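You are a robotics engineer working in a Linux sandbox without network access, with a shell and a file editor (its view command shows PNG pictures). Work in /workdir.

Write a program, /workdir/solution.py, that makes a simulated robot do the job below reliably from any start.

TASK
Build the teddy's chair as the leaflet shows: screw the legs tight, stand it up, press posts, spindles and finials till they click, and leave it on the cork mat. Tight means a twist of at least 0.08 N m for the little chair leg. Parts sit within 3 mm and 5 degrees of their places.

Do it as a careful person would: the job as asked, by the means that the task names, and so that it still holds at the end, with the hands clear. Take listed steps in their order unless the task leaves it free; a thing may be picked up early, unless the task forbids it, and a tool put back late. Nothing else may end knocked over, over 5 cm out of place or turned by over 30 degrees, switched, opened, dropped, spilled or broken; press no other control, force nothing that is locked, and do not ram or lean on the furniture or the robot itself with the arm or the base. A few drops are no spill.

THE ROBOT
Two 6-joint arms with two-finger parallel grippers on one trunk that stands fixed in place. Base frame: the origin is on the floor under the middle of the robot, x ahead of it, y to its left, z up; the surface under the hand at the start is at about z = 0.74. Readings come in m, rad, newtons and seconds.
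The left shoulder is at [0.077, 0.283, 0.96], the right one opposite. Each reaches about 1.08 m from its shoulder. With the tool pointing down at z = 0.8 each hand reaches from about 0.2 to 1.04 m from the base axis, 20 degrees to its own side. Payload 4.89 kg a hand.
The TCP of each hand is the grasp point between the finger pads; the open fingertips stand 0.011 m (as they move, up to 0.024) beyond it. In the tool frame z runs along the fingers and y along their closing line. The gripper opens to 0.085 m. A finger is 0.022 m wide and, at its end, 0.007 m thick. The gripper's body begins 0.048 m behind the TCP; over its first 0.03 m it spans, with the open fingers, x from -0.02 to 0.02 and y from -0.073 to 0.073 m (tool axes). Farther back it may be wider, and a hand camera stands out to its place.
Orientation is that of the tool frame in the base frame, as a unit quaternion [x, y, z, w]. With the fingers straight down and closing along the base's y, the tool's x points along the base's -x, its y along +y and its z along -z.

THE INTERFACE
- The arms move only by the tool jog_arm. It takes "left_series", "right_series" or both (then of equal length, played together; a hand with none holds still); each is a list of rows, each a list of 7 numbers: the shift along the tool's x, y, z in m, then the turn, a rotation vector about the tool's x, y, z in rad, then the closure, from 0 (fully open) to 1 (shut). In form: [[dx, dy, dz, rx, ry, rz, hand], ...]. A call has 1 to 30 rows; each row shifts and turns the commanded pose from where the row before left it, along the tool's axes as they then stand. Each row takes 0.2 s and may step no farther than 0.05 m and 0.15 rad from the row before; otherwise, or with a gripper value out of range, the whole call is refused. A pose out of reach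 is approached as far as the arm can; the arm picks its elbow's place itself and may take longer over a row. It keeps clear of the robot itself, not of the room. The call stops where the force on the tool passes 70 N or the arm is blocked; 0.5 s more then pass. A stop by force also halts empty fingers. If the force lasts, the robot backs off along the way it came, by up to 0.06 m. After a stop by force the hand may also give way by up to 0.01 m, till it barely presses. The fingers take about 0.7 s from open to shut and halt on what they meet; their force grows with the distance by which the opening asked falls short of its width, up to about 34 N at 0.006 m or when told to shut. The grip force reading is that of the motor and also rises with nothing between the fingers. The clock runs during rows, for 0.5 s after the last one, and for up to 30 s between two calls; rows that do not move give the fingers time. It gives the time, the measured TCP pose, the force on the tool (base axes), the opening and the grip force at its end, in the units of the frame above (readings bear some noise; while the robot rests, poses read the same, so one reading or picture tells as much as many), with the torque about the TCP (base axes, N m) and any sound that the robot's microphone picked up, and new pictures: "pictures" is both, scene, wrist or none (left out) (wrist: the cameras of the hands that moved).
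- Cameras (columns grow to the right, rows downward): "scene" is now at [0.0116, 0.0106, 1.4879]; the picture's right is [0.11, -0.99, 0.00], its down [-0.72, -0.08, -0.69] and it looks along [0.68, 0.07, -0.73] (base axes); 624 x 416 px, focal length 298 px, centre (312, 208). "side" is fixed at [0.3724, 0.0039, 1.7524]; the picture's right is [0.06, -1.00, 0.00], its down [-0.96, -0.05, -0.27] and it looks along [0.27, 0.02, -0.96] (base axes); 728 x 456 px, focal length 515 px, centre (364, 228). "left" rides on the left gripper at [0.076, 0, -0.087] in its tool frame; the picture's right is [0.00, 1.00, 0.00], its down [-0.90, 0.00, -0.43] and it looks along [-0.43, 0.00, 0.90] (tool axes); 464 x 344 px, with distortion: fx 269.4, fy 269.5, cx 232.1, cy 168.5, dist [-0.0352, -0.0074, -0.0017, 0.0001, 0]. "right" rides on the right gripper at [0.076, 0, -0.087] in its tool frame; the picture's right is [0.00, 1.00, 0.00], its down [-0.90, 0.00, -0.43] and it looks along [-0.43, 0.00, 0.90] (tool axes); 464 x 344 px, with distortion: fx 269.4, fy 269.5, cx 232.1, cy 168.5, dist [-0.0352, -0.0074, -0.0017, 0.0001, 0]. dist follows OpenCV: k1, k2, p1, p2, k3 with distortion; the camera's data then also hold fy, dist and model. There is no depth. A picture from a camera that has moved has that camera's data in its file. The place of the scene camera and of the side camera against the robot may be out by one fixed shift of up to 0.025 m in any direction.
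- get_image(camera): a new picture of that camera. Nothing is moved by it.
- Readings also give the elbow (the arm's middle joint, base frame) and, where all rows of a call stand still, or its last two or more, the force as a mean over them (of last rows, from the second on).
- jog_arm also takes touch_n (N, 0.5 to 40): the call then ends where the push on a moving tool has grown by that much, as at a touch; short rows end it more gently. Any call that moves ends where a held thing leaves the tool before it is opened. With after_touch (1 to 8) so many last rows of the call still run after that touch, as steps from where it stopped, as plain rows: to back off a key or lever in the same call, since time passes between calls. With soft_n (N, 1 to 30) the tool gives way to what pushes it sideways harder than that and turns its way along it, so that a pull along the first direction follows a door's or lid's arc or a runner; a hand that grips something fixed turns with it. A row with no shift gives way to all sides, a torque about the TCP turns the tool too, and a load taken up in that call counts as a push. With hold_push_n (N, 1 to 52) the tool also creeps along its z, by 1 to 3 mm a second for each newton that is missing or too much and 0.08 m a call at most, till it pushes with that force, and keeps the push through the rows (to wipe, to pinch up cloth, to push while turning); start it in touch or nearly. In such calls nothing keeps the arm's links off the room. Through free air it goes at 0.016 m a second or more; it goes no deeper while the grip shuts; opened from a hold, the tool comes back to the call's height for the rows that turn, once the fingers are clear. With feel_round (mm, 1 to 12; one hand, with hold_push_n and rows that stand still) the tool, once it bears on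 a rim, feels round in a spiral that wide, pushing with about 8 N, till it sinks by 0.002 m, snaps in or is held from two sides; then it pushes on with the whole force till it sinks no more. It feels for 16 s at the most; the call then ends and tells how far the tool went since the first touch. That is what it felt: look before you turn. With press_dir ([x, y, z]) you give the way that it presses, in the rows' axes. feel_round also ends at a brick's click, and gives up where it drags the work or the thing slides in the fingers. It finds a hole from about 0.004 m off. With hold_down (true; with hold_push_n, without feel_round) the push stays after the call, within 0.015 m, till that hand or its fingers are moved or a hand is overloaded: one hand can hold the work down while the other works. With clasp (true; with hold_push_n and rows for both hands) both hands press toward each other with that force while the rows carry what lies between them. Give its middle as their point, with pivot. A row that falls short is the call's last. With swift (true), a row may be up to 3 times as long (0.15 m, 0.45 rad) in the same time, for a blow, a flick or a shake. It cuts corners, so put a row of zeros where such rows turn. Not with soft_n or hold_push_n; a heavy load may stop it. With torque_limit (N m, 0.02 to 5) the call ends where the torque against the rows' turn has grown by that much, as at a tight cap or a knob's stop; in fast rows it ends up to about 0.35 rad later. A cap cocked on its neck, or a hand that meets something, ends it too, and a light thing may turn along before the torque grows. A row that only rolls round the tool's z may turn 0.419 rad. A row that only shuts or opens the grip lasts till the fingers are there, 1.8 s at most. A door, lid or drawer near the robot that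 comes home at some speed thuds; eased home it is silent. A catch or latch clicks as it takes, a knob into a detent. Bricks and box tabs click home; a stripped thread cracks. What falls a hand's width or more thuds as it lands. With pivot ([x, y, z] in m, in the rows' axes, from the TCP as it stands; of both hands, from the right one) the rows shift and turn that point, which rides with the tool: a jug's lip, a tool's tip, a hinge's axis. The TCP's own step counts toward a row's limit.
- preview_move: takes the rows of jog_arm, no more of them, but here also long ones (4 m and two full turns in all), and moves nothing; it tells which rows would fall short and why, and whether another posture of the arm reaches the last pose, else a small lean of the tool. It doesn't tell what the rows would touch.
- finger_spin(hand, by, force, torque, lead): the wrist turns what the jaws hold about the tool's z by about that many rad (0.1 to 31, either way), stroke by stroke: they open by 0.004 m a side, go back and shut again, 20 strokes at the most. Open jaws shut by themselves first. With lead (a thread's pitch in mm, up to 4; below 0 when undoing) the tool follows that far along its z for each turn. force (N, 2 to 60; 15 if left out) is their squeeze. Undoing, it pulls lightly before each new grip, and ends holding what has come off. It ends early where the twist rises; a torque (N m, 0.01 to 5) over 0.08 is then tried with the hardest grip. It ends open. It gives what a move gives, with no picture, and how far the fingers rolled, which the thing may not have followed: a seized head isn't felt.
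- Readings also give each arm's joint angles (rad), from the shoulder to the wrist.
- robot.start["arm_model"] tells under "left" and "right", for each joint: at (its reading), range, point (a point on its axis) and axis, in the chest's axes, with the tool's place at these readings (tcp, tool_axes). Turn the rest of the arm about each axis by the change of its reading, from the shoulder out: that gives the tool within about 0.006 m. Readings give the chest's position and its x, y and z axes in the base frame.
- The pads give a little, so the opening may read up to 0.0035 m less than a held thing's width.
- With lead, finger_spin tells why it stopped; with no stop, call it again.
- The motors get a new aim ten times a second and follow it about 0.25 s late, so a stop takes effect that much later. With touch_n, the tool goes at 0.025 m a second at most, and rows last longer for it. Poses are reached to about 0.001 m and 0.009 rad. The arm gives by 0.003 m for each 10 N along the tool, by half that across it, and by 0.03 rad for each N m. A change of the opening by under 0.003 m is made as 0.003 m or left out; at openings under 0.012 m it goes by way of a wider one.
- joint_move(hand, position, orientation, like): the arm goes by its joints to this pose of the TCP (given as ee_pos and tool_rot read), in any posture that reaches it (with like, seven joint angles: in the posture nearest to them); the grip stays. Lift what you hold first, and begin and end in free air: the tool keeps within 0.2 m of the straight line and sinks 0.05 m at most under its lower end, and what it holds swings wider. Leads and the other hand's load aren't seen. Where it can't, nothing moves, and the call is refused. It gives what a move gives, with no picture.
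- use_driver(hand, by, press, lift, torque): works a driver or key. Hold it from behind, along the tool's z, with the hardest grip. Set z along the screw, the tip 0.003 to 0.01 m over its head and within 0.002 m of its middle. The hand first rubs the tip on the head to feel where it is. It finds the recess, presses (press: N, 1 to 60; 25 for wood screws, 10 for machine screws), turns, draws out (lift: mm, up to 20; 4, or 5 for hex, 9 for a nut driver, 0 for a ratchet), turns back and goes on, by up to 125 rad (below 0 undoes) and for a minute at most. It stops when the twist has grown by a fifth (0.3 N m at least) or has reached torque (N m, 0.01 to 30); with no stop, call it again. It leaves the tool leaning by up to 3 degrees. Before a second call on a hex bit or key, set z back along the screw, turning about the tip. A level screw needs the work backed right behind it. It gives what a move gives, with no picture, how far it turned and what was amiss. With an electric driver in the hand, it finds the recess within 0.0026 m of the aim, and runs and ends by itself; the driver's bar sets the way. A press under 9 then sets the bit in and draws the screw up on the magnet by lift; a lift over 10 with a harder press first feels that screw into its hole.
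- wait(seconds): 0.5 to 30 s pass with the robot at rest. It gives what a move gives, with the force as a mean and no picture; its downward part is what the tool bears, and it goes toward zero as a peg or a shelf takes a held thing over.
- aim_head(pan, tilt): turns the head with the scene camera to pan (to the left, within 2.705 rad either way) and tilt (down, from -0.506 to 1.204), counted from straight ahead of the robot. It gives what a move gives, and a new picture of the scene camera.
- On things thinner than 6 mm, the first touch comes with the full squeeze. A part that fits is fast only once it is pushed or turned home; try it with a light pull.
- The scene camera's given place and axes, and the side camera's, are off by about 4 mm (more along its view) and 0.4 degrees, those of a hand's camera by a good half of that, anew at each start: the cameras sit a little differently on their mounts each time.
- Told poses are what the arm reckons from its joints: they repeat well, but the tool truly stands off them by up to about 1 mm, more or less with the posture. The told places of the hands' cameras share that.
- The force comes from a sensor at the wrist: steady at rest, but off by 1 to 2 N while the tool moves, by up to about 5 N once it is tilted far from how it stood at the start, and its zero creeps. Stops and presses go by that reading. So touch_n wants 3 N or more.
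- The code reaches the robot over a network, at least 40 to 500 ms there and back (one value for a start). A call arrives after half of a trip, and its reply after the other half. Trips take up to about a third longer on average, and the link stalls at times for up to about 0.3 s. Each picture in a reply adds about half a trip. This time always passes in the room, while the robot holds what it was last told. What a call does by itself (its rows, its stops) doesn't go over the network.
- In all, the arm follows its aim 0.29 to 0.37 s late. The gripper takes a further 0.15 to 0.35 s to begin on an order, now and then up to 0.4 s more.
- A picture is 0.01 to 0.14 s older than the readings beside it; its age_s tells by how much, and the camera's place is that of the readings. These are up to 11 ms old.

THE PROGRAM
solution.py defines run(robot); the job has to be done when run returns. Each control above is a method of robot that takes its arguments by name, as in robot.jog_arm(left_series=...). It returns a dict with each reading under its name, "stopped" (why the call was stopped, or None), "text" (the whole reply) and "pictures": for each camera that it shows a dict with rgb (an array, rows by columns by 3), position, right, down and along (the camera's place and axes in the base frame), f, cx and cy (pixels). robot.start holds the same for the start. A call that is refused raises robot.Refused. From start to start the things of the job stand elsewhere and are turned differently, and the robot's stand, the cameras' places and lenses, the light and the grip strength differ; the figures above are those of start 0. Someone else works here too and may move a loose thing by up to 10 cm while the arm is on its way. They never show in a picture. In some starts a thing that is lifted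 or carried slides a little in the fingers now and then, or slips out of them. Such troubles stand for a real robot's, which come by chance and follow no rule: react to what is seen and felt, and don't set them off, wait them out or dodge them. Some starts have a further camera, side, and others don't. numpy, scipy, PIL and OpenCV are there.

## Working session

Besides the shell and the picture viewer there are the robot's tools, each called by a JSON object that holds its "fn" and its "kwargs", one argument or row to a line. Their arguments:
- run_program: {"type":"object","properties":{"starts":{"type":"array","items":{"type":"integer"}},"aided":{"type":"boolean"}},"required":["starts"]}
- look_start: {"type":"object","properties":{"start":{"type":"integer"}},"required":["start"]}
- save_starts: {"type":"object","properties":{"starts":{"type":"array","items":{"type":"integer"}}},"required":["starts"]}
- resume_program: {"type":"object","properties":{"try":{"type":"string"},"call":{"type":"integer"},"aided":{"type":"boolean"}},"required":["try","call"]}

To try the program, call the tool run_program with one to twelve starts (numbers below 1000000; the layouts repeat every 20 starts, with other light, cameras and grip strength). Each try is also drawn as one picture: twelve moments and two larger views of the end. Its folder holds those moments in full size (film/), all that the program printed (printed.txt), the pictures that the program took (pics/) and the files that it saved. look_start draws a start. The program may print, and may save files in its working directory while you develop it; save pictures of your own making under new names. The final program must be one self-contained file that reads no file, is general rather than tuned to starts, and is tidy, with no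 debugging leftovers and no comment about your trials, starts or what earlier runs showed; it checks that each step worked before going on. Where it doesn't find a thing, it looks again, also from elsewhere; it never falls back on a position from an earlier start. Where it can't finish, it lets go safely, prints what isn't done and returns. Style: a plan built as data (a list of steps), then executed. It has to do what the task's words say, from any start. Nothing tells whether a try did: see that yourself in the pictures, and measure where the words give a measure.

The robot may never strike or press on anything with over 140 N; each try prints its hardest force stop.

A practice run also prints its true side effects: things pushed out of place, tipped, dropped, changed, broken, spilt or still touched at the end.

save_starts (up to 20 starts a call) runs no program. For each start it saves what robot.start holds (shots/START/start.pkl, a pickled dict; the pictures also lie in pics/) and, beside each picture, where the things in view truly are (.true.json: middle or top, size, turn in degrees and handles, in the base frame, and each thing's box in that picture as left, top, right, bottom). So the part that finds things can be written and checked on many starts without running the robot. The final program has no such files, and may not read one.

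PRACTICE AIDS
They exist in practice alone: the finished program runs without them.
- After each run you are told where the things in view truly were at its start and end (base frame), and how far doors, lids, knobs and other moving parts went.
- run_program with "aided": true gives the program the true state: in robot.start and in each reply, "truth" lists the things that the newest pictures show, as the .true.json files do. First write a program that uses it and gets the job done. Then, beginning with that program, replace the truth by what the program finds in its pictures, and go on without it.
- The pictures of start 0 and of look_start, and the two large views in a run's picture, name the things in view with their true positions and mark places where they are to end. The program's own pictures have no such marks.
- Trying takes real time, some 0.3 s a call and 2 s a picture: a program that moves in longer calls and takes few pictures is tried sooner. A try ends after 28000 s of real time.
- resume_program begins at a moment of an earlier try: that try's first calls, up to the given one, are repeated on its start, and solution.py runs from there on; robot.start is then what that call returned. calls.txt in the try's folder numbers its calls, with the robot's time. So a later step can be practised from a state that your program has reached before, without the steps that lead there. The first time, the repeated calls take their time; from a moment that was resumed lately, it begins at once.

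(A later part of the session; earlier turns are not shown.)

{"fn": "run_program", "kwargs": {
  "starts": [69,70,71,72,73,74,75,76,77,78,79,80]
}}

```text
start 69: the program ran to its end; ended at 2859 s after 1025 calls; force stops 0; side effects: none; picture: runs/056_start69/film.png
truly, at the start (base frame, m): cork mat top [0.708, -0.089, 0.744], turned -76.0 degrees; little chair seat middle [0.708, -0.089, 0.753], turned 104.0 degrees; armrest middle [0.801, 0.18, 0.773], turned -78.0 degrees; armrest middle [0.695, 0.247, 0.773], turned 12.0 degrees; top rail middle [0.63, -0.405, 0.777], turned -90.0 degrees; little chair leg middle [0.814, 0.308, 0.818], turned -78.0 degrees; little chair leg middle [0.828, 0.245, 0.818], turned -78.0 degrees; little chair leg middle [0.751, 0.295, 0.818], turned -78.0 degrees; little chair leg middle [0.764, 0.231, 0.818], turned -78.0 degrees; back post middle [0.81, -0.345, 0.824], turned -90.0 degrees; back post middle [0.81, -0.465, 0.824], turned -90.0 degrees; short arm post middle [0.695, -0.345, 0.789], turned -90.0 degrees; short arm post middle [0.695, -0.465, 0.789], turned -90.0 degrees; back spindle middle [0.753, -0.345, 0.821], turned -90.0 degrees; back spindle middle [0.78, -0.405, 0.821], turned -90.0 degrees; back spindle middle [0.753, -0.465, 0.821], turned -90.0 degrees
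truly, at the end (base frame, m): cork mat top [0.708, -0.09, 0.744], turned -76.0 degrees; little chair seat middle [0.702, -0.07, 0.878], turned 76.0 degrees; armrest middle [0.801, 0.18, 0.773], turned -78.0 degrees; armrest middle [0.695, 0.247, 0.773], turned 12.0 degrees; top rail middle [0.63, -0.405, 0.777], turned -90.0 degrees; little chair leg middle [0.673, -0.014, 0.811], turned -112.0 degrees; little chair leg middle [0.731, -0.127, 0.811], turned -107.0 degrees; little chair leg middle [0.65, -0.107, 0.811], turned -112.0 degrees; little chair leg middle [0.755, -0.034, 0.811], turned -112.0 degrees; back post middle [0.662, 0.008, 0.951], turned -104.0 degrees; back post middle [0.63, -0.12, 0.951], turned -104.0 degrees; short arm post middle [0.811, -0.129, 0.785], turned -157.0 degrees; short arm post middle [0.695, -0.465, 0.789], turned -90.0 degrees; back spindle middle [0.753, -0.345, 0.821], turned -90.0 degrees; back spindle middle [0.78, -0.405, 0.821], turned -90.0 degrees; back spindle middle [0.753, -0.465, 0.821], turned -90.0 degrees
screw in part 3 (leg): the leg did not go in
press in part 7 (short post): the right hand lost what it held
press in part 7 (short post): the short post is not to be found
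press in part 7 (short post): the short post is not to be found
press in part 7 (short post): the short post is not to be found
press in part 7 (short post): the short post is not to be found
press in part 7 (short post): the short post is not to be found
press in part 7 (short post): the short post lies where no hand gets at it
press in part 7 (short post): the short post is not to be found
press in part 7 (short post): the short post is not to be found
press in part 7 (short post): the short post is not to be found
press in part 7 (short post): the short post is not to be found
press in part 7 (short post): the short post lies where no hand gets at it
press in part 7 (short post): the short post lies where no hand gets at it
press in part 7 (short post): the short post is not to be found
press in part 7 (short post): the short post lies where no hand gets at it
Not done: press in part 7 (short post); press in part 8 (short post); put on part 9 (armrest); put on part 10 (armrest); press in part 11 (spindle); press in part 12 (spindle); press in part 13 (spindle); put on part 14 (top rail); press in part 15 (finial); press in part 16 (finial); look the chair over

start 70: the program ran to its end; ended at 1279 s after 540 calls; force stops 0; side effects: none; picture: runs/056_start70/film.png
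truly, at the start (base frame, m): cork mat top [0.743, -0.044, 0.744], turned -90.0 degrees; little chair seat middle [0.743, -0.044, 0.753], turned 90.0 degrees; armrest middle [0.825, 0.232, 0.773], turned -83.0 degrees; armrest middle [0.724, 0.308, 0.773], turned 7.0 degrees; top rail middle [0.68, -0.355, 0.777], turned -90.0 degrees; little chair leg middle [0.848, 0.359, 0.818], turned -83.0 degrees; little chair leg middle [0.857, 0.295, 0.818], turned -83.0 degrees; little chair leg middle [0.784, 0.351, 0.818], turned -83.0 degrees; little chair leg middle [0.792, 0.286, 0.818], turned -83.0 degrees; back post middle [0.86, -0.295, 0.824], turned -90.0 degrees; back post middle [0.86, -0.415, 0.824], turned -90.0 degrees; short arm post middle [0.745, -0.295, 0.789], turned -90.0 degrees; short arm post middle [0.745, -0.415, 0.789], turned -90.0 degrees; back spindle middle [0.803, -0.295, 0.821], turned -90.0 degrees; back spindle middle [0.83, -0.355, 0.821], turned -90.0 degrees; back spindle middle [0.803, -0.415, 0.821], turned -90.0 degrees
truly, at the end (base frame, m): cork mat top [0.745, -0.044, 0.744], turned -90.0 degrees; little chair seat middle [0.743, -0.035, 0.878], turned 70.0 degrees; armrest middle [0.759, 0.029, 0.952], turned 70.0 degrees; armrest middle [0.714, -0.095, 0.952], turned 70.0 degrees; top rail middle [0.689, -0.016, 1.029], turned 70.0 degrees; little chair leg middle [0.72, 0.024, 0.811], turned -117.0 degrees; little chair leg middle [0.766, -0.095, 0.811], turned -119.0 degrees; little chair leg middle [0.687, -0.066, 0.811], turned -118.0 degrees; little chair leg middle [0.799, -0.005, 0.811], turned -116.0 degrees; back post middle [0.711, 0.047, 0.951], turned -109.0 degrees; back post middle [0.666, -0.077, 0.951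], turned -110.0 degrees; short arm post middle [0.799, 0.015, 0.916], turned 160.0 degrees; short arm post middle [0.753, -0.109, 0.916], turned -20.0 degrees; back spindle middle [0.7, 0.015, 0.949], turned -20.0 degrees; back spindle middle [0.677, -0.045, 0.949], turned -20.0 degrees; back spindle middle [0.689, -0.015, 0.949], turned -20.0 degrees
The chair is built and stands on the mat.

start 71: the program ran to its end; ended at 1431 s after 637 calls; force stops 0; side effects: none; picture: runs/056_start71/film.png
truly, at the start (base frame, m): cork mat top [0.66, -0.006, 0.744], turned -111.0 degrees; little chair seat middle [0.66, -0.006, 0.753], turned 69.0 degrees; armrest middle [0.751, 0.299, 0.773], turned -80.0 degrees; armrest middle [0.647, 0.37, 0.773], turned 10.0 degrees; top rail middle [0.58, -0.305, 0.777], turned -90.0 degrees; little chair leg middle [0.769, 0.427, 0.818], turned -80.0 degrees; little chair leg middle [0.78, 0.363, 0.818], turned -80.0 degrees; little chair leg middle [0.705, 0.416, 0.818], turned -80.0 degrees; little chair leg middle [0.716, 0.352, 0.818], turned -80.0 degrees; back post middle [0.76, -0.245, 0.824], turned -90.0 degrees; back post middle [0.76, -0.365, 0.824], turned -90.0 degrees; short arm post middle [0.645, -0.245, 0.789], turned -90.0 degrees; short arm post middle [0.645, -0.365, 0.789], turned -90.0 degrees; back spindle middle [0.703, -0.245, 0.821], turned -90.0 degrees; back spindle middle [0.73, -0.305, 0.821], turned -90.0 degrees; back spindle middle [0.703, -0.365, 0.821], turned -90.0 degrees
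truly, at the end (base frame, m): cork mat top [0.664, -0.007, 0.744], turned -111.0 degrees; little chair seat middle [0.668, -0.01, 0.878], turned 71.0 degrees; armrest middle [0.682, 0.055, 0.952], turned 71.0 degrees; armrest middle [0.64, -0.07, 0.952], turned 72.0 degrees; top rail middle [0.613, 0.009, 1.029], turned 71.0 degrees; little chair leg middle [0.644, 0.049, 0.811], turned -115.0 degrees; little chair leg middle [0.692, -0.069, 0.811], turned -117.0 degrees; little chair leg middle [0.612, -0.042, 0.811], turned 34.0 degrees; little chair leg middle [0.723, 0.022, 0.811], turned -121.0 degrees; back post middle [0.634, 0.071, 0.951], turned -109.0 degrees; back post middle [0.591, -0.054, 0.951], turned -109.0 degrees; short arm post middle [0.722, 0.041, 0.916], turned 161.0 degrees; short arm post middle [0.679, -0.084, 0.916], turned -19.0 degrees; back spindle middle [0.623, 0.039, 0.949], turned -18.0 degrees; back spindle middle [0.602, -0.022, 0.949], turned -19.0 degrees; back spindle middle [0.613, 0.009, 0.949], turned -19.0 degrees
screw in part 2 (leg): the left hand lost what it held
press in part 15 (finial): the hand did not get a good hold of the finial
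The chair is built and stands on the mat.

start 72: the program ran to its end; ended at 1254 s after 517 calls; force stops 0; side effects: none; picture: runs/056_start72/film.png
truly, at the start (base frame, m): cork mat top [0.644, 0.027, 0.744], turned -107.0 degrees; little chair seat middle [0.644, 0.027, 0.753], turned 73.0 degrees; armrest middle [0.754, 0.288, 0.773], turned -69.0 degrees; armrest middle [0.639, 0.339, 0.773], turned 21.0 degrees; top rail middle [0.58, -0.305, 0.777], turned -90.0 degrees; little chair leg middle [0.748, 0.418, 0.818], turned -69.0 degrees; little chair leg middle [0.771, 0.357, 0.818], turned -69.0 degrees; little chair leg middle [0.687, 0.395, 0.818], turned -69.0 degrees; little chair leg middle [0.71, 0.334, 0.818], turned -69.0 degrees; back post middle [0.76, -0.245, 0.824], turned -90.0 degrees; back post middle [0.76, -0.365, 0.824], turned -90.0 degrees; short arm post middle [0.645, -0.245, 0.789], turned -90.0 degrees; short arm post middle [0.645, -0.365, 0.789], turned -90.0 degrees; back spindle middle [0.703, -0.245, 0.821], turned -90.0 degrees; back spindle middle [0.73, -0.305, 0.821], turned -90.0 degrees; back spindle middle [0.703, -0.365, 0.821], turned -90.0 degrees
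truly, at the end (base frame, m): cork mat top [0.647, 0.027, 0.744], turned -107.0 degrees; little chair seat middle [0.647, 0.028, 0.878], turned 75.0 degrees; armrest middle [0.659, 0.094, 0.952], turned 75.0 degrees; armrest middle [0.623, -0.033, 0.952], turned 75.0 degrees; top rail middle [0.592, 0.043, 1.029], turned 75.0 degrees; little chair leg middle [0.62, 0.085, 0.811], turned -116.0 degrees; little chair leg middle [0.675, -0.03, 0.811], turned -111.0 degrees; little chair leg middle [0.594, -0.007, 0.811], turned -113.0 degrees; little chair leg middle [0.701, 0.063, 0.811], turned -114.0 degrees; back post middle [0.609, 0.107, 0.951], turned -105.0 degrees; back post middle [0.574, -0.02, 0.951], turned -106.0 degrees; short arm post middle [0.699, 0.082, 0.916], turned 165.0 degrees; short arm post middle [0.663, -0.045, 0.916], turned -15.0 degrees; back spindle middle [0.6, 0.074, 0.949], turned -15.0 degrees; back spindle middle [0.583, 0.012, 0.949], turned -15.0 degrees; back spindle middle [0.591, 0.043, 0.949], turned -15.0 degrees
The chair is built and stands on the mat.

start 73: the program ran to its end; ended at 1269 s after 524 calls; force stops 0; side effects: none; picture: runs/056_start73/film.png
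truly, at the start (base frame, m): cork mat top [0.759, 0.011, 0.744], turned -71.0 degrees; little chair seat middle [0.759, 0.011, 0.753], turned 109.0 degrees; armrest middle [0.792, 0.262, 0.773], turned -102.0 degrees; armrest middle [0.722, 0.367, 0.773], turned -12.0 degrees; top rail middle [0.63, -0.355, 0.777], turned -90.0 degrees; little chair leg middle [0.856, 0.374, 0.818], turned -102.0 degrees; little chair leg middle [0.843, 0.311, 0.818], turned -102.0 degrees; little chair leg middle [0.793, 0.388, 0.818], turned -102.0 degrees; little chair leg middle [0.779, 0.324, 0.818], turned -102.0 degrees; back post middle [0.81, -0.295, 0.824], turned -90.0 degrees; back post middle [0.81, -0.415, 0.824], turned -90.0 degrees; short arm post middle [0.695, -0.295, 0.789], turned -90.0 degrees; short arm post middle [0.695, -0.415, 0.789], turned -90.0 degrees; back spindle middle [0.753, -0.295, 0.821], turned -90.0 degrees; back spindle middle [0.78, -0.355, 0.821], turned -90.0 degrees; back spindle middle [0.753, -0.415, 0.821], turned -90.0 degrees
truly, at the end (base frame, m): cork mat top [0.761, 0.012, 0.744], turned -71.0 degrees; little chair seat middle [0.745, 0.017, 0.878], turned 95.0 degrees; armrest middle [0.732, 0.082, 0.952], turned 95.0 degrees; armrest middle [0.744, -0.049, 0.952], turned 95.0 degrees; top rail middle [0.688, 0.012, 1.029], turned 95.0 degrees; little chair leg middle [0.699, 0.061, 0.811], turned -92.0 degrees; little chair leg middle [0.791, -0.027, 0.811], turned -93.0 degrees; little chair leg middle [0.708, -0.034, 0.811], turned -90.0 degrees; little chair leg middle [0.783, 0.069, 0.811], turned -88.0 degrees; back post middle [0.682, 0.078, 0.951], turned -84.0 degrees; back post middle [0.693, -0.054, 0.951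], turned -86.0 degrees; short arm post middle [0.774, 0.086, 0.916], turned -175.0 degrees; short arm post middle [0.786, -0.045, 0.916], turned 5.0 degrees; back spindle middle [0.685, 0.044, 0.949], turned 6.0 degrees; back spindle middle [0.69, -0.02, 0.949], turned 5.0 degrees; back spindle middle [0.687, 0.012, 0.949], turned 5.0 degrees
The chair is built and stands on the mat.

start 74: the program ran to its end; ended at 1144 s after 492 calls; force stops 0; side effects: none; picture: runs/056_start74/film.png
truly, at the start (base frame, m): cork mat top [0.642, -0.026, 0.744], turned -75.0 degrees; little chair seat middle [0.642, -0.026, 0.753], turned 105.0 degrees; armrest middle [0.747, 0.238, 0.773], turned -72.0 degrees; armrest middle [0.634, 0.293, 0.773], turned 18.0 degrees; top rail middle [0.58, -0.355, 0.777], turned -90.0 degrees; little chair leg middle [0.746, 0.367, 0.818], turned -72.0 degrees; little chair leg middle [0.767, 0.305, 0.818], turned -72.0 degrees; little chair leg middle [0.685, 0.347, 0.818], turned -72.0 degrees; little chair leg middle [0.705, 0.285, 0.818], turned -72.0 degrees; back post middle [0.76, -0.295, 0.824], turned -90.0 degrees; back post middle [0.76, -0.415, 0.824], turned -90.0 degrees; short arm post middle [0.645, -0.295, 0.789], turned -90.0 degrees; short arm post middle [0.645, -0.415, 0.789], turned -90.0 degrees; back spindle middle [0.703, -0.295, 0.821], turned -90.0 degrees; back spindle middle [0.73, -0.355, 0.821], turned -90.0 degrees; back spindle middle [0.703, -0.415, 0.821], turned -90.0 degrees
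truly, at the end (base frame, m): cork mat top [0.645, -0.026, 0.744], turned -75.0 degrees; little chair seat middle [0.644, -0.029, 0.878], turned 94.0 degrees; armrest middle [0.632, 0.037, 0.952], turned 95.0 degrees; armrest middle [0.642, -0.095, 0.952], turned 94.0 degrees; top rail middle [0.586, -0.033, 1.029], turned 94.0 degrees; little chair leg middle [0.598, 0.016, 0.811], turned -94.0 degrees; little chair leg middle [0.689, -0.073, 0.811], turned -93.0 degrees; little chair leg middle [0.605, -0.08, 0.811], turned -97.0 degrees; little chair leg middle [0.682, 0.022, 0.811], turned -92.0 degrees; back post middle [0.581, 0.033, 0.951], turned -86.0 degrees; back post middle [0.591, -0.099, 0.951], turned -86.0 degrees; short arm post middle [0.674, 0.04, 0.916], turned -176.0 degrees; short arm post middle [0.684, -0.092, 0.916], turned 4.0 degrees; back spindle middle [0.584, -0.001, 0.949], turned 5.0 degrees; back spindle middle [0.588, -0.065, 0.949], turned 4.0 degrees; back spindle middle [0.586, -0.033, 0.949], turned 5.0 degrees
The chair is built and stands on the mat.

start 75: the program ran to its end; ended at 1115 s after 505 calls; force stops 0; side effects: none; picture: runs/056_start75/film.png
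truly, at the start (base frame, m): cork mat top [0.655, -0.01, 0.744], turned -69.0 degrees; little chair seat middle [0.655, -0.01, 0.753], turned 111.0 degrees; armrest middle [0.69, 0.224, 0.773], turned -99.0 degrees; armrest middle [0.615, 0.325, 0.773], turned -9.0 degrees; top rail middle [0.58, -0.355, 0.777], turned -90.0 degrees; little chair leg middle [0.748, 0.339, 0.818], turned -99.0 degrees; little chair leg middle [0.738, 0.275, 0.818], turned -99.0 degrees; little chair leg middle [0.684, 0.349, 0.818], turned -99.0 degrees; little chair leg middle [0.674, 0.285, 0.818], turned -99.0 degrees; back post middle [0.76, -0.295, 0.824], turned -90.0 degrees; back post middle [0.76, -0.415, 0.824], turned -90.0 degrees; short arm post middle [0.645, -0.295, 0.789], turned -90.0 degrees; short arm post middle [0.645, -0.415, 0.789], turned -90.0 degrees; back spindle middle [0.703, -0.295, 0.821], turned -90.0 degrees; back spindle middle [0.73, -0.355, 0.821], turned -90.0 degrees; back spindle middle [0.703, -0.415, 0.821], turned -90.0 degrees
truly, at the end (base frame, m): cork mat top [0.652, -0.007, 0.744], turned -69.0 degrees; little chair seat middle [0.65, -0.009, 0.878], turned 94.0 degrees; armrest middle [0.638, 0.056, 0.952], turned 95.0 degrees; armrest middle [0.649, -0.075, 0.952], turned 94.0 degrees; top rail middle [0.593, -0.013, 1.029], turned 95.0 degrees; little chair leg middle [0.604, 0.036, 0.811], turned -95.0 degrees; little chair leg middle [0.696, -0.054, 0.811], turned -96.0 degrees; little chair leg middle [0.612, -0.06, 0.811], turned -91.0 degrees; little chair leg middle [0.688, 0.042, 0.811], turned -90.0 degrees; back post middle [0.587, 0.052, 0.951], turned -86.0 degrees; back post middle [0.597, -0.079, 0.951], turned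 -85.0 degrees; short arm post middle [0.68, 0.059, 0.916], turned -175.0 degrees; short arm post middle [0.69, -0.072, 0.916], turned 4.0 degrees; back spindle middle [0.59, 0.018, 0.949], turned 5.0 degrees; back spindle middle [0.595, -0.045, 0.949], turned 5.0 degrees; back spindle middle [0.592, -0.014, 0.949], turned 5.0 degrees
The chair is built and stands on the mat.

start 76: the program ran to its end; ended at 1120 s after 501 calls; force stops 0; side effects: none; picture: runs/056_start76/film.png
truly, at the start (base frame, m): cork mat top [0.663, -0.053, 0.744], turned -104.0 degrees; little chair seat middle [0.663, -0.053, 0.753], turned 76.0 degrees; armrest middle [0.728, 0.208, 0.773], turned -100.0 degrees; armrest middle [0.654, 0.31, 0.773], turned -10.0 degrees; top rail middle [0.58, -0.405, 0.777], turned -90.0 degrees; little chair leg middle [0.788, 0.322, 0.818], turned -100.0 degrees; little chair leg middle [0.777, 0.258, 0.818], turned -100.0 degrees; little chair leg middle [0.724, 0.333, 0.818], turned -100.0 degrees; little chair leg middle [0.713, 0.269, 0.818], turned -100.0 degrees; back post middle [0.76, -0.345, 0.824], turned -90.0 degrees; back post middle [0.76, -0.465, 0.824], turned -90.0 degrees; short arm post middle [0.645, -0.345, 0.789], turned -90.0 degrees; short arm post middle [0.645, -0.465, 0.789], turned -90.0 degrees; back spindle middle [0.703, -0.345, 0.821], turned -90.0 degrees; back spindle middle [0.73, -0.405, 0.821], turned -90.0 degrees; back spindle middle [0.703, -0.465, 0.821], turned -90.0 degrees
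truly, at the end (base frame, m): cork mat top [0.665, -0.053, 0.744], turned -104.0 degrees; little chair seat middle [0.663, -0.056, 0.878], turned 75.0 degrees; armrest middle [0.674, 0.011, 0.952], turned 75.0 degrees; armrest middle [0.639, -0.118, 0.952], turned 75.0 degrees; top rail middle [0.607, -0.041, 1.029], turned 75.0 degrees; little chair leg middle [0.635, 0.001, 0.811], turned -113.0 degrees; little chair leg middle [0.692, -0.113, 0.811], turned -111.0 degrees; little chair leg middle [0.61, -0.091, 0.811], turned -116.0 degrees; little chair leg middle [0.716, -0.02, 0.811], turned -111.0 degrees; back post middle [0.624, 0.023, 0.951], turned -105.0 degrees; back post middle [0.59, -0.105, 0.951], turned -105.0 degrees; short arm post middle [0.714, -0.001, 0.916], turned 165.0 degrees; short arm post middle [0.68, -0.129, 0.916], turned -15.0 degrees; back spindle middle [0.616, -0.01, 0.949], turned -15.0 degrees; back spindle middle [0.599, -0.072, 0.949], turned -15.0 degrees; back spindle middle [0.607, -0.041, 0.949], turned -14.0 degrees
The chair is built and stands on the mat.

start 77: the program ran to its end; ended at 1290 s after 561 calls; force stops 0; side effects: none; picture: runs/056_start77/film.png
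truly, at the start (base frame, m): cork mat top [0.656, -0.077, 0.744], turned -74.0 degrees; little chair seat middle [0.656, -0.077, 0.753], turned 106.0 degrees; armrest middle [0.733, 0.177, 0.773], turned -98.0 degrees; armrest middle [0.656, 0.277, 0.773], turned -8.0 degrees; top rail middle [0.58, -0.405, 0.777], turned -90.0 degrees; little chair leg middle [0.79, 0.293, 0.818], turned -98.0 degrees; little chair leg middle [0.781, 0.229, 0.818], turned -98.0 degrees; little chair leg middle [0.726, 0.302, 0.818], turned -98.0 degrees; little chair leg middle [0.716, 0.238, 0.818], turned -98.0 degrees; back post middle [0.76, -0.345, 0.824], turned -90.0 degrees; back post middle [0.76, -0.465, 0.824], turned -90.0 degrees; short arm post middle [0.645, -0.345, 0.789], turned -90.0 degrees; short arm post middle [0.645, -0.465, 0.789], turned -90.0 degrees; back spindle middle [0.703, -0.345, 0.821], turned -90.0 degrees; back spindle middle [0.73, -0.405, 0.821], turned -90.0 degrees; back spindle middle [0.703, -0.465, 0.821], turned -90.0 degrees
truly, at the end (base frame, m): cork mat top [0.658, -0.077, 0.744], turned -74.0 degrees; little chair seat middle [0.655, -0.08, 0.878], turned 95.0 degrees; armrest middle [0.643, -0.014, 0.952], turned 95.0 degrees; armrest middle [0.653, -0.146, 0.952], turned 94.0 degrees; top rail middle [0.597, -0.085, 1.029], turned 95.0 degrees; little chair leg middle [0.609, -0.035, 0.811], turned -93.0 degrees; little chair leg middle [0.701, -0.124, 0.811], turned -94.0 degrees; little chair leg middle [0.617, -0.131, 0.811], turned -96.0 degrees; little chair leg middle [0.693, -0.029, 0.811], turned -97.0 degrees; back post middle [0.592, -0.019, 0.951], turned -85.0 degrees; back post middle [0.603, -0.15, 0.951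], turned -85.0 degrees; short arm post middle [0.684, -0.011, 0.916], turned -175.0 degrees; short arm post middle [0.695, -0.143, 0.916], turned 4.0 degrees; back spindle middle [0.595, -0.053, 0.949], turned 5.0 degrees; back spindle middle [0.6, -0.117, 0.949], turned 5.0 degrees; back spindle middle [0.597, -0.085, 0.949], turned 5.0 degrees
put on part 14 (top rail): the top rail did not go in
The chair is built and stands on the mat.

start 78: the program ran to its end; ended at 1856 s after 689 calls; force stops 0; side effects: none; picture: runs/056_start78/film.png
truly, at the start (base frame, m): cork mat top [0.766, -0.062, 0.744], turned -115.0 degrees; little chair seat middle [0.766, -0.062, 0.753], turned 65.0 degrees; armrest middle [0.748, 0.217, 0.773], turned -120.0 degrees; armrest middle [0.715, 0.339, 0.773], turned -30.0 degrees; top rail middle [0.63, -0.405, 0.777], turned -90.0 degrees; little chair leg middle [0.845, 0.303, 0.818], turned -120.0 degrees; little chair leg middle [0.812, 0.247, 0.818], turned -120.0 degrees; little chair leg middle [0.789, 0.336, 0.818], turned -120.0 degrees; little chair leg middle [0.756, 0.28, 0.818], turned -120.0 degrees; back post middle [0.81, -0.345, 0.824], turned -90.0 degrees; back post middle [0.81, -0.465, 0.824], turned -90.0 degrees; short arm post middle [0.695, -0.345, 0.789], turned -90.0 degrees; short arm post middle [0.695, -0.465, 0.789], turned -90.0 degrees; back spindle middle [0.753, -0.345, 0.821], turned -90.0 degrees; back spindle middle [0.78, -0.405, 0.821], turned -90.0 degrees; back spindle middle [0.753, -0.465, 0.821], turned -90.0 degrees
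truly, at the end (base frame, m): cork mat top [0.766, -0.062, 0.744], turned -115.0 degrees; little chair seat middle [0.76, -0.056, 0.753], turned 65.0 degrees; armrest middle [0.748, 0.217, 0.773], turned -120.0 degrees; armrest middle [0.715, 0.339, 0.773], turned -30.0 degrees; top rail middle [0.63, -0.405, 0.777], turned -90.0 degrees; little chair leg middle [0.845, 0.303, 0.818], turned -120.0 degrees; little chair leg middle [0.812, 0.247, 0.818], turned -120.0 degrees; little chair leg middle [0.153, 0.082, 0.056], turned -163.0 degrees; little chair leg middle [0.742, 0.005, 0.82], turned -106.0 degrees; back post middle [0.81, -0.345, 0.824], turned -90.0 degrees; back post middle [0.81, -0.465, 0.824], turned -90.0 degrees; short arm post middle [0.695, -0.345, 0.789], turned -90.0 degrees; short arm post middle [0.695, -0.465, 0.789], turned -90.0 degrees; back spindle middle [0.753, -0.345, 0.821], turned -90.0 degrees; back spindle middle [0.78, -0.405, 0.821], turned -90.0 degrees; back spindle middle [0.753, -0.465, 0.821], turned -90.0 degrees
screw in part 2 (leg): the leg did not go in
screw in part 2 (leg): the left hand lost what it held
screw in part 2 (leg): the leg is not to be found
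screw in part 2 (leg): the leg is not to be found
screw in part 2 (leg): the leg is not to be found
screw in part 2 (leg): the leg is not to be found
screw in part 2 (leg): the leg is not to be found
screw in part 2 (leg): the leg is not to be found
screw in part 2 (leg): the leg is not to be found
screw in part 2 (leg): the leg is not to be found
screw in part 2 (leg): the leg is not to be found
screw in part 2 (leg): the leg is not to be found
screw in part 2 (leg): the leg is not to be found
screw in part 2 (leg): the leg is not to be found
screw in part 2 (leg): the leg is not to be found
Not done: screw in part 2 (leg); screw in part 3 (leg); screw in part 4 (leg); stand the chair up; press in part 5 (back post); press in part 6 (back post); press in part 7 (short post); press in part 8 (short post); put on part 9 (armrest); put on part 10 (armrest); press in part 11 (spindle); press in part 12 (spindle); press in part 13 (spindle); put on part 14 (top rail); press in part 15 (finial); press in part 16 (finial); look the chair over

start 79: the program ran to its end; ended at 1118 s after 533 calls; force stops 0; side effects: none; picture: runs/056_start79/film.png
truly, at the start (base frame, m): cork mat top [0.739, 0.045, 0.744], turned -66.0 degrees; little chair seat middle [0.739, 0.045, 0.753], turned 114.0 degrees; armrest middle [0.746, 0.311, 0.773], turned -99.0 degrees; armrest middle [0.67, 0.412, 0.773], turned -9.0 degrees; top rail middle [0.63, -0.305, 0.777], turned -90.0 degrees; little chair leg middle [0.804, 0.427, 0.818], turned -99.0 degrees; little chair leg middle [0.794, 0.363, 0.818], turned -99.0 degrees; little chair leg middle [0.739, 0.437, 0.818], turned -99.0 degrees; little chair leg middle [0.73, 0.372, 0.818], turned -99.0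 degrees; back post middle [0.81, -0.245, 0.824], turned -90.0 degrees; back post middle [0.81, -0.365, 0.824], turned -90.0 degrees; short arm post middle [0.695, -0.245, 0.789], turned -90.0 degrees; short arm post middle [0.695, -0.365, 0.789], turned -90.0 degrees; back spindle middle [0.753, -0.245, 0.821], turned -90.0 degrees; back spindle middle [0.78, -0.305, 0.821], turned -90.0 degrees; back spindle middle [0.753, -0.365, 0.821], turned -90.0 degrees
truly, at the end (base frame, m): cork mat top [0.74, 0.045, 0.744], turned -66.0 degrees; little chair seat middle [0.741, 0.025, 0.878], turned 95.0 degrees; armrest middle [0.727, 0.089, 0.952], turned 95.0 degrees; armrest middle [0.74, -0.041, 0.952], turned 96.0 degrees; top rail middle [0.683, 0.019, 1.029], turned 95.0 degrees; little chair leg middle [0.694, 0.069, 0.811], turned -90.0 degrees; little chair leg middle [0.787, -0.019, 0.811], turned -92.0 degrees; little chair leg middle [0.703, -0.027, 0.811], turned -94.0 degrees; little chair leg middle [0.778, 0.076, 0.811], turned -94.0 degrees; back post middle [0.677, 0.085, 0.951], turned -84.0 degrees; back post middle [0.689, -0.046, 0.951], turned -85.0 degrees; short arm post middle [0.769, 0.094, 0.916], turned -174.0 degrees; short arm post middle [0.782, -0.038, 0.916], turned 6.0 degrees; back spindle middle [0.68, 0.051, 0.949], turned 6.0 degrees; back spindle middle [0.686, -0.012, 0.949], turned 5.0 degrees; back spindle middle [0.683, 0.019, 0.949], turned 5.0 degrees
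put on part 14 (top rail): the top rail did not go in
The chair is built and stands on the mat.

start 80: the program ran to its end; ended at 1329 s after 569 calls; force stops 0; side effects: none; picture: runs/056_start80/film.png
truly, at the start (base frame, m): cork mat top [0.718, 0.102, 0.744], turned -110.0 degrees; little chair seat middle [0.718, 0.102, 0.753], turned 70.0 degrees; armrest middle [0.729, 0.32, 0.773], turned -90.0 degrees; armrest middle [0.64, 0.408, 0.773], turned 0.0 degrees; top rail middle [0.58, -0.255, 0.777], turned -90.0 degrees; little chair leg middle [0.769, 0.443, 0.818], turned -90.0 degrees; little chair leg middle [0.769, 0.378, 0.818], turned -90.0 degrees; little chair leg middle [0.704, 0.443, 0.818], turned -90.0 degrees; little chair leg middle [0.704, 0.378, 0.818], turned -90.0 degrees; back post middle [0.76, -0.195, 0.824], turned -90.0 degrees; back post middle [0.76, -0.315, 0.824], turned -90.0 degrees; short arm post middle [0.645, -0.195, 0.789], turned -90.0 degrees; short arm post middle [0.645, -0.315, 0.789], turned -90.0 degrees; back spindle middle [0.703, -0.195, 0.821], turned -90.0 degrees; back spindle middle [0.73, -0.255, 0.821], turned -90.0 degrees; back spindle middle [0.703, -0.315, 0.821], turned -90.0 degrees
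truly, at the end (base frame, m): cork mat top [0.721, 0.103, 0.744], turned -110.0 degrees; little chair seat middle [0.684, 0.078, 0.878], turned 70.0 degrees; armrest middle [0.701, 0.142, 0.952], turned 69.0 degrees; armrest middle [0.655, 0.018, 0.952], turned 69.0 degrees; top rail middle [0.63, 0.098, 1.029], turned -110.0 degrees; little chair leg middle [0.662, 0.137, 0.811], turned -122.0 degrees; little chair leg middle [0.707, 0.018, 0.811], turned -117.0 degrees; little chair leg middle [0.628, 0.047, 0.811], turned -117.0 degrees; little chair leg middle [0.74, 0.108, 0.811], turned -118.0 degrees; back post middle [0.653, 0.16, 0.951], turned -110.0 degrees; back post middle [0.607, 0.036, 0.951], turned -111.0 degrees; short arm post middle [0.74, 0.128, 0.916], turned 160.0 degrees; short arm post middle [0.694, 0.004, 0.916], turned -21.0 degrees; back spindle middle [0.641, 0.128, 0.949], turned -20.0 degrees; back spindle middle [0.619, 0.068, 0.949], turned -20.0 degrees; back spindle middle [0.63, 0.098, 0.949], turned -20.0 degrees
put on part 14 (top rail): the top rail does not sit well in the hand
put on part 14 (top rail): the top rail does not sit well in the hand
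The chair is built and stands on the mat.
```

```bash
cd /workdir && md5sum solution.py && ls runs/056_start69 runs/056_start69/pics | head -30 && grep -n "left the tool\|thud" runs/056_start69/calls.txt runs/056_start78/calls.txt | cut -c1-300 | head; head -c 1500 runs/056_start78/calls.txt
```

```text
9a30c89530e0b261cbbe66c3447b08e2  solution.py
runs/056_start69:
calls.txt
film
film.png
pics
printed.txt
solution.py

runs/056_start69/pics:
000_left.json
000_left.png
000_right.json
000_right.png
000_scene.json
000_scene.png
000_side.json
000_side.png
004_scene.json
004_scene.png
007_right.json
007_right.png
010_right.json
010_right.png
012_right.json
012_right.png
015_right.json
015_right.png
018_right.json
018_right.png
020_right.json
1 2.6 s jog_arm
2 4.7 s jog_arm
3 6.0 s aim_head
4 12.1 s jog_arm
5 13.1 s jog_arm
6 23.2 s jog_arm
7 24.2 s jog_arm
8 26.8 s jog_arm
9 27.9 s jog_arm
10 32.1 s jog_arm
11 33.2 s jog_arm
12 37.5 s jog_arm
13 38.6 s jog_arm
14 41.1 s jog_arm
15 42.3 s jog_arm
16 49.7 s jog_arm
17 50.8 s jog_arm
18 53.9 s jog_arm
19 58.4 s jog_arm
20 60.3 s jog_arm
21 70.5 s jog_arm
22 71.5 s jog_arm
23 74.2 s jog_arm
24 75.3 s jog_arm
25 79.4 s jog_arm
26 80.5 s jog_arm
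27 84.7 s jog_arm
28 85.8 s jog_arm
29 88.4 s jog_arm
30 89.5 s jog_arm
31 96.5 s jog_arm
32 97.6 s jog_arm
33 100.3 s jog_arm
34 101.4 s jog_arm
35 102.7 s jog_arm
36 107.2 s jog_arm
37 108.9 s jog_arm
38 110.8 s jog_arm
39 115.4 s jog_arm
40 116.5 s jog_arm
41 117.8 s jog_arm
42 122.9 s jog_arm
43 124.0 s jog_arm
44 125.1 s jog_arm
45 126.2 s jog_arm
46 127.3 s jog_arm
47 128.4 s jog_arm
48 129.5 s jog_arm
49 130.6 s jog_arm
50 131.7 s jog_arm
51 134.4 s jog_arm
52 136.9 s jog_arm
53 138.8 s jog_arm
54 142.7 s jog_arm
55 143.8 s jog_arm
56 145.3 s jog_arm
57 149.4 s jog_arm
58 151.3 s jog_arm
59 155.2 s jog_arm
60 156.3 s jog_arm
61 157.4 s jog_arm
62 159.1 s jog_arm
63 163.2 s jog_arm
64 165.1 s jog_arm
65 169.0 s jog_arm
66 170.1 s jog_arm
67 171.2 s jog_arm
68 172.7 s jog_arm
69 176.8 s jog_arm
70 178.7 s jog_arm
71 182.6 s jog_arm
72 183.7 s jog_arm
73 184.8 s jog_arm
74 186.3 s jog_arm
75 192.5 s jog_arm
76 194.2 s jog_arm
77 196.0 s jog_arm
78 201.9 s jog_arm
79 203.0 s jog_arm
80 204.4 s jog_arm
81 208.9 s jog_arm
82 2
```

View /workdir/runs/056_start69/film.png

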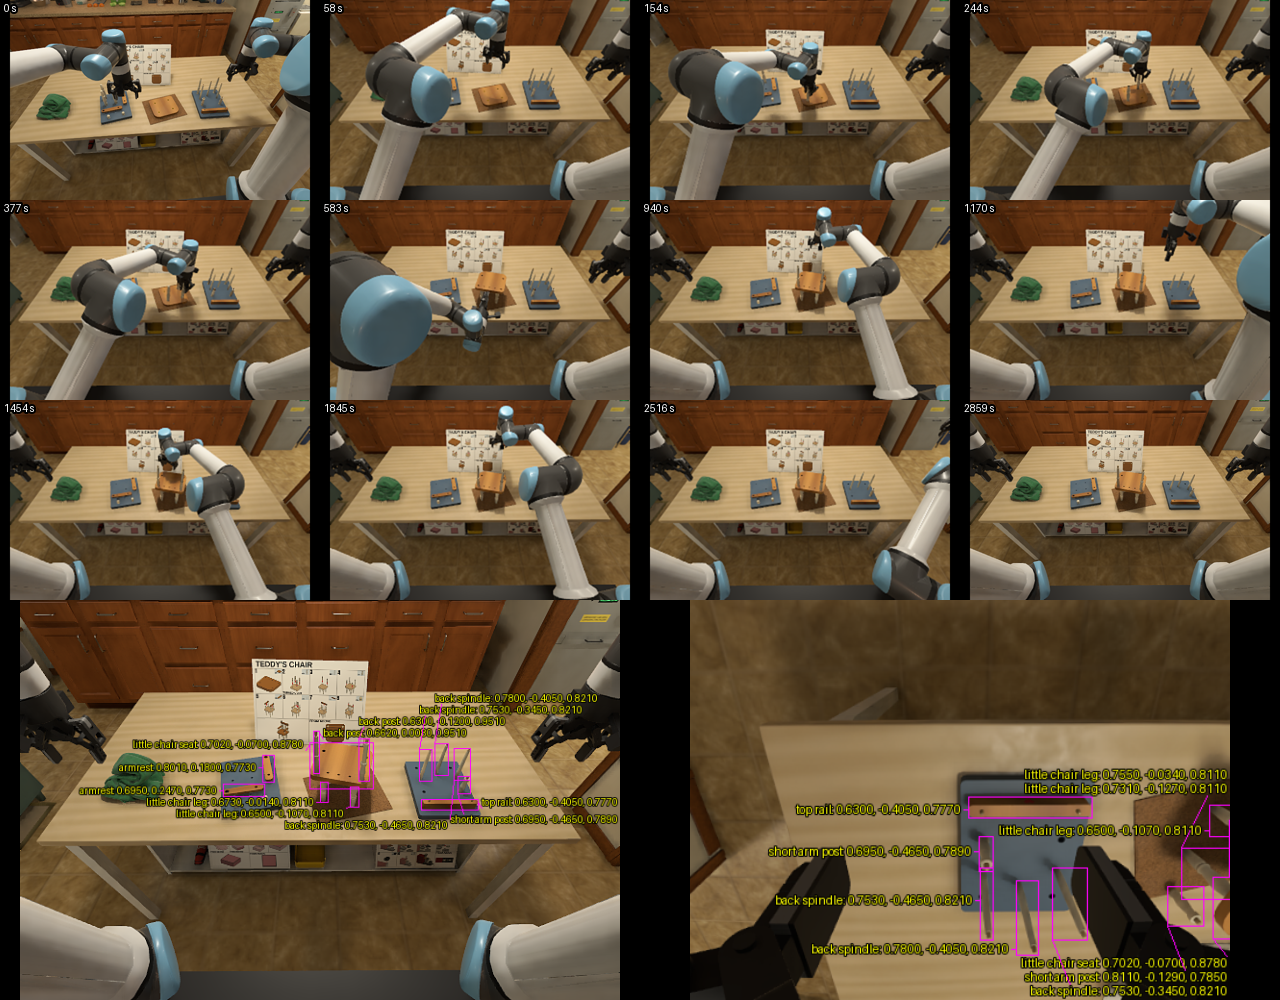

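```bash
cd /workdir && cat tmp/sheet.py; cat tmp/replay.py; ls runs/056_start69/pics/*.png | xargs -n1 basename | sed 's/.png//' | sort -n | tr '\n' ' ' | cut -c1-2600
```

```text
import sys,glob,os
from PIL import Image, ImageDraw
run,lo,hi,out=sys.argv[1],int(sys.argv[2]),int(sys.argv[3]),sys.argv[4]
side=sys.argv[5] if sys.argv[5:] else ''
fs=[f for f in sorted(glob.glob(f'runs/{run}/pics/*{side}.png'),key=lambda f:int(os.path.basename(f).split('_')[0])) if lo<=int(os.path.basename(f).split('_')[0])<=hi]
w,h=348,258; c=5
M=Image.new('RGB',(c*w,(len(fs)+c-1)//c*h))
for k,f in enumerate(fs):
    i=Image.open(f).convert('RGB').resize((w,h),Image.LANCZOS); ImageDraw.Draw(i).text((5,5),os.path.basename(f),fill=(255,255,0)); M.paste(i,(k%c*w,k//c*h))
M.save(out); print(len(fs))
# offline: calibration of an unaided run from its saved pictures
exec(open('/workdir/dev/off.py').read())
exec(''.join(open(f).read() for f in sorted(glob.glob('/workdir/dev/p[4-9]*.py'))))
import json
from PIL import Image
def truth(*a,**k): pass
def picture(r,name):
    p=json.load(open(f'/workdir/runs/{r}/pics/{name}.json')); p['rgb']=np.array(Image.open(f'/workdir/runs/{r}/pics/{name}.png').convert('RGB')); return p
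def hand_view(r,name,mount,opening=0.085):
    p=picture(r,name); cam=View(p).camera; axes=cam.axes@CAMERA_AXES.T
    return View(p,Frame(cam.origin-axes@CAMERA_PLACE,axes),mount,opening)
def setup(r):
    names=sorted((os.path.basename(f)[:-4] for f in glob.glob(f'/workdir/runs/{r}/pics/*.png')),key=lambda n:int(n.split('_')[0]))
    names=iter(n for n in names if not n.startswith('000'))
    class R: pass
    rb=R(); rb.start={'time_s':0}
    for s,sg in (('left',1),('right',-1)): rb.start.update({s+'_gripper_width':0.085,s+'_ee_pos':[0.5,0.5*sg,1.08],s+'_tool_rot':[0,1,0,0]})
    j=Job(rb)
    j.body.do=lambda *a,**k:{'pictures':{'scene':picture(r,next(names))}}
    j.park=lambda arm:None
    for arm in j.arms.values():
        arm.travel=lambda *a:None
        arm.look=lambda arm=arm:hand_view(r,next(names),arm.mount)
    cache=f'/workdir/tmp/setup_{r}.pkl'
    if not os.path.exists(cache):
        j.survey(); j.calibrate('right'); j.find_tray('right'); j.calibrate('left'); j.find_tray('left')
        pickle.dump([(f.origin,f.axes) for f in (j.left.mount,j.right.mount,j.mat,j.leaflet,j.trays['left'],j.trays['right'],j.seat)],open(cache,'wb'))
    j.left.mount,j.right.mount,j.mat,j.leaflet,j.trays['left'],j.trays['right'],j.seat=(Frame(*x) for x in pickle.load(open(cache,'rb')))
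    return j
def at_rail(r,xy,yaw):
    j=setup(r); j.standing=True; j.seat=Frame.level([*xy,MAT_TOP+SEAT_HEIGHT],yaw+90)
    for p in j.parts[:13]: p.fitted=True
    return j
000_left 000_right 000_scene 000_side 004_scene 007_right 010_right 012_right 015_right 018_right 020_right 023_right 027_left 030_left 032_left 035_left 038_left 040_left 043_left 045_left 055_left 105_left 112_left 151_left 158_left 179_left 216_left 222_left 262_right 265_right 267_right 291_right 293_right 295_right 298_right 304_right 317_right 326_right 341_right 355_right 358_left 360_left 362_left 364_left 367_left 369_left 372_right 374_right 376_right 378_right 380_right 382_right 385_right 387_right 390_right 395_right 401_right 405_left 407_left 409_left 411_left 413_left 415_left 418_right 420_right 422_right 424_right 426_right 428_right 431_right 433_right 435_right 437_right 443_right 446_left 448_left 450_left 453_left 455_left 457_left 460_right 462_right 464_right 466_right 468_right 470_right 477_left 482_left 485_right 490_right 494_right 496_right 498_right 500_right 506_right 509_left 511_left 513_left 515_left 517_left 519_left 523_right 525_right 527_right 529_right 531_right 533_right 535_right 537_right 541_right 546_right 549_left 552_left 559_right 563_left 565_left 567_left 569_left 571_left 573_left 576_right 578_right 580_right 582_right 584_right 586_right 589_right 591_right 594_left 597_left 600_left 605_left 608_right 614_right 620_right 623_left 625_left 627_left 629_left 631_left 633_left 636_right 638_right 640_right 642_right 644_right 646_right 649_right 651_right 655_left 660_left 665_right 670_right 673_right 675_right 682_right 684_right 686_right 689_left 691_left 693_left 695_left 697_left 699_left 702_right 704_right 706_right 708_right 710_right 712_right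 715_right 717_right 723_right 726_left 728_left 730_left 732_left 734_left 736_left 739_right 741_right 743_right 745_right 747_right 749_right 752_right 754_right 758_left 762_left 765_right 770_right 773_right 775_right 781_right 784_left 786_left 788_left 791_left 793_left 795_left 798_right 800_right 802_right 804_right 806_right 808_right 812_left 817_left 820_right 826_right 829_right 834_right 837_right 842_right 848_right 851_left 853_left 855_left 857_left 859_left 861_left 864_right 867_right 869_right 871_right 873_right 875_right 877_right 879_right 885_right 888_left 890_left 892_left 894_left 896_left 898_left 901_right 903_right 905_right 907_right 910_right 912_right 914_right 916_right 918_right 920_right 926_right 928_right 930_right 933_left 935_left 937_left 939_left 941_left 944_left 947_right 949_right 951_right 953_right 955_right 957_right 960_left 962_left 965_right 970_right 973_right 975_right 980_right 986_right 993_right 995_ri
```

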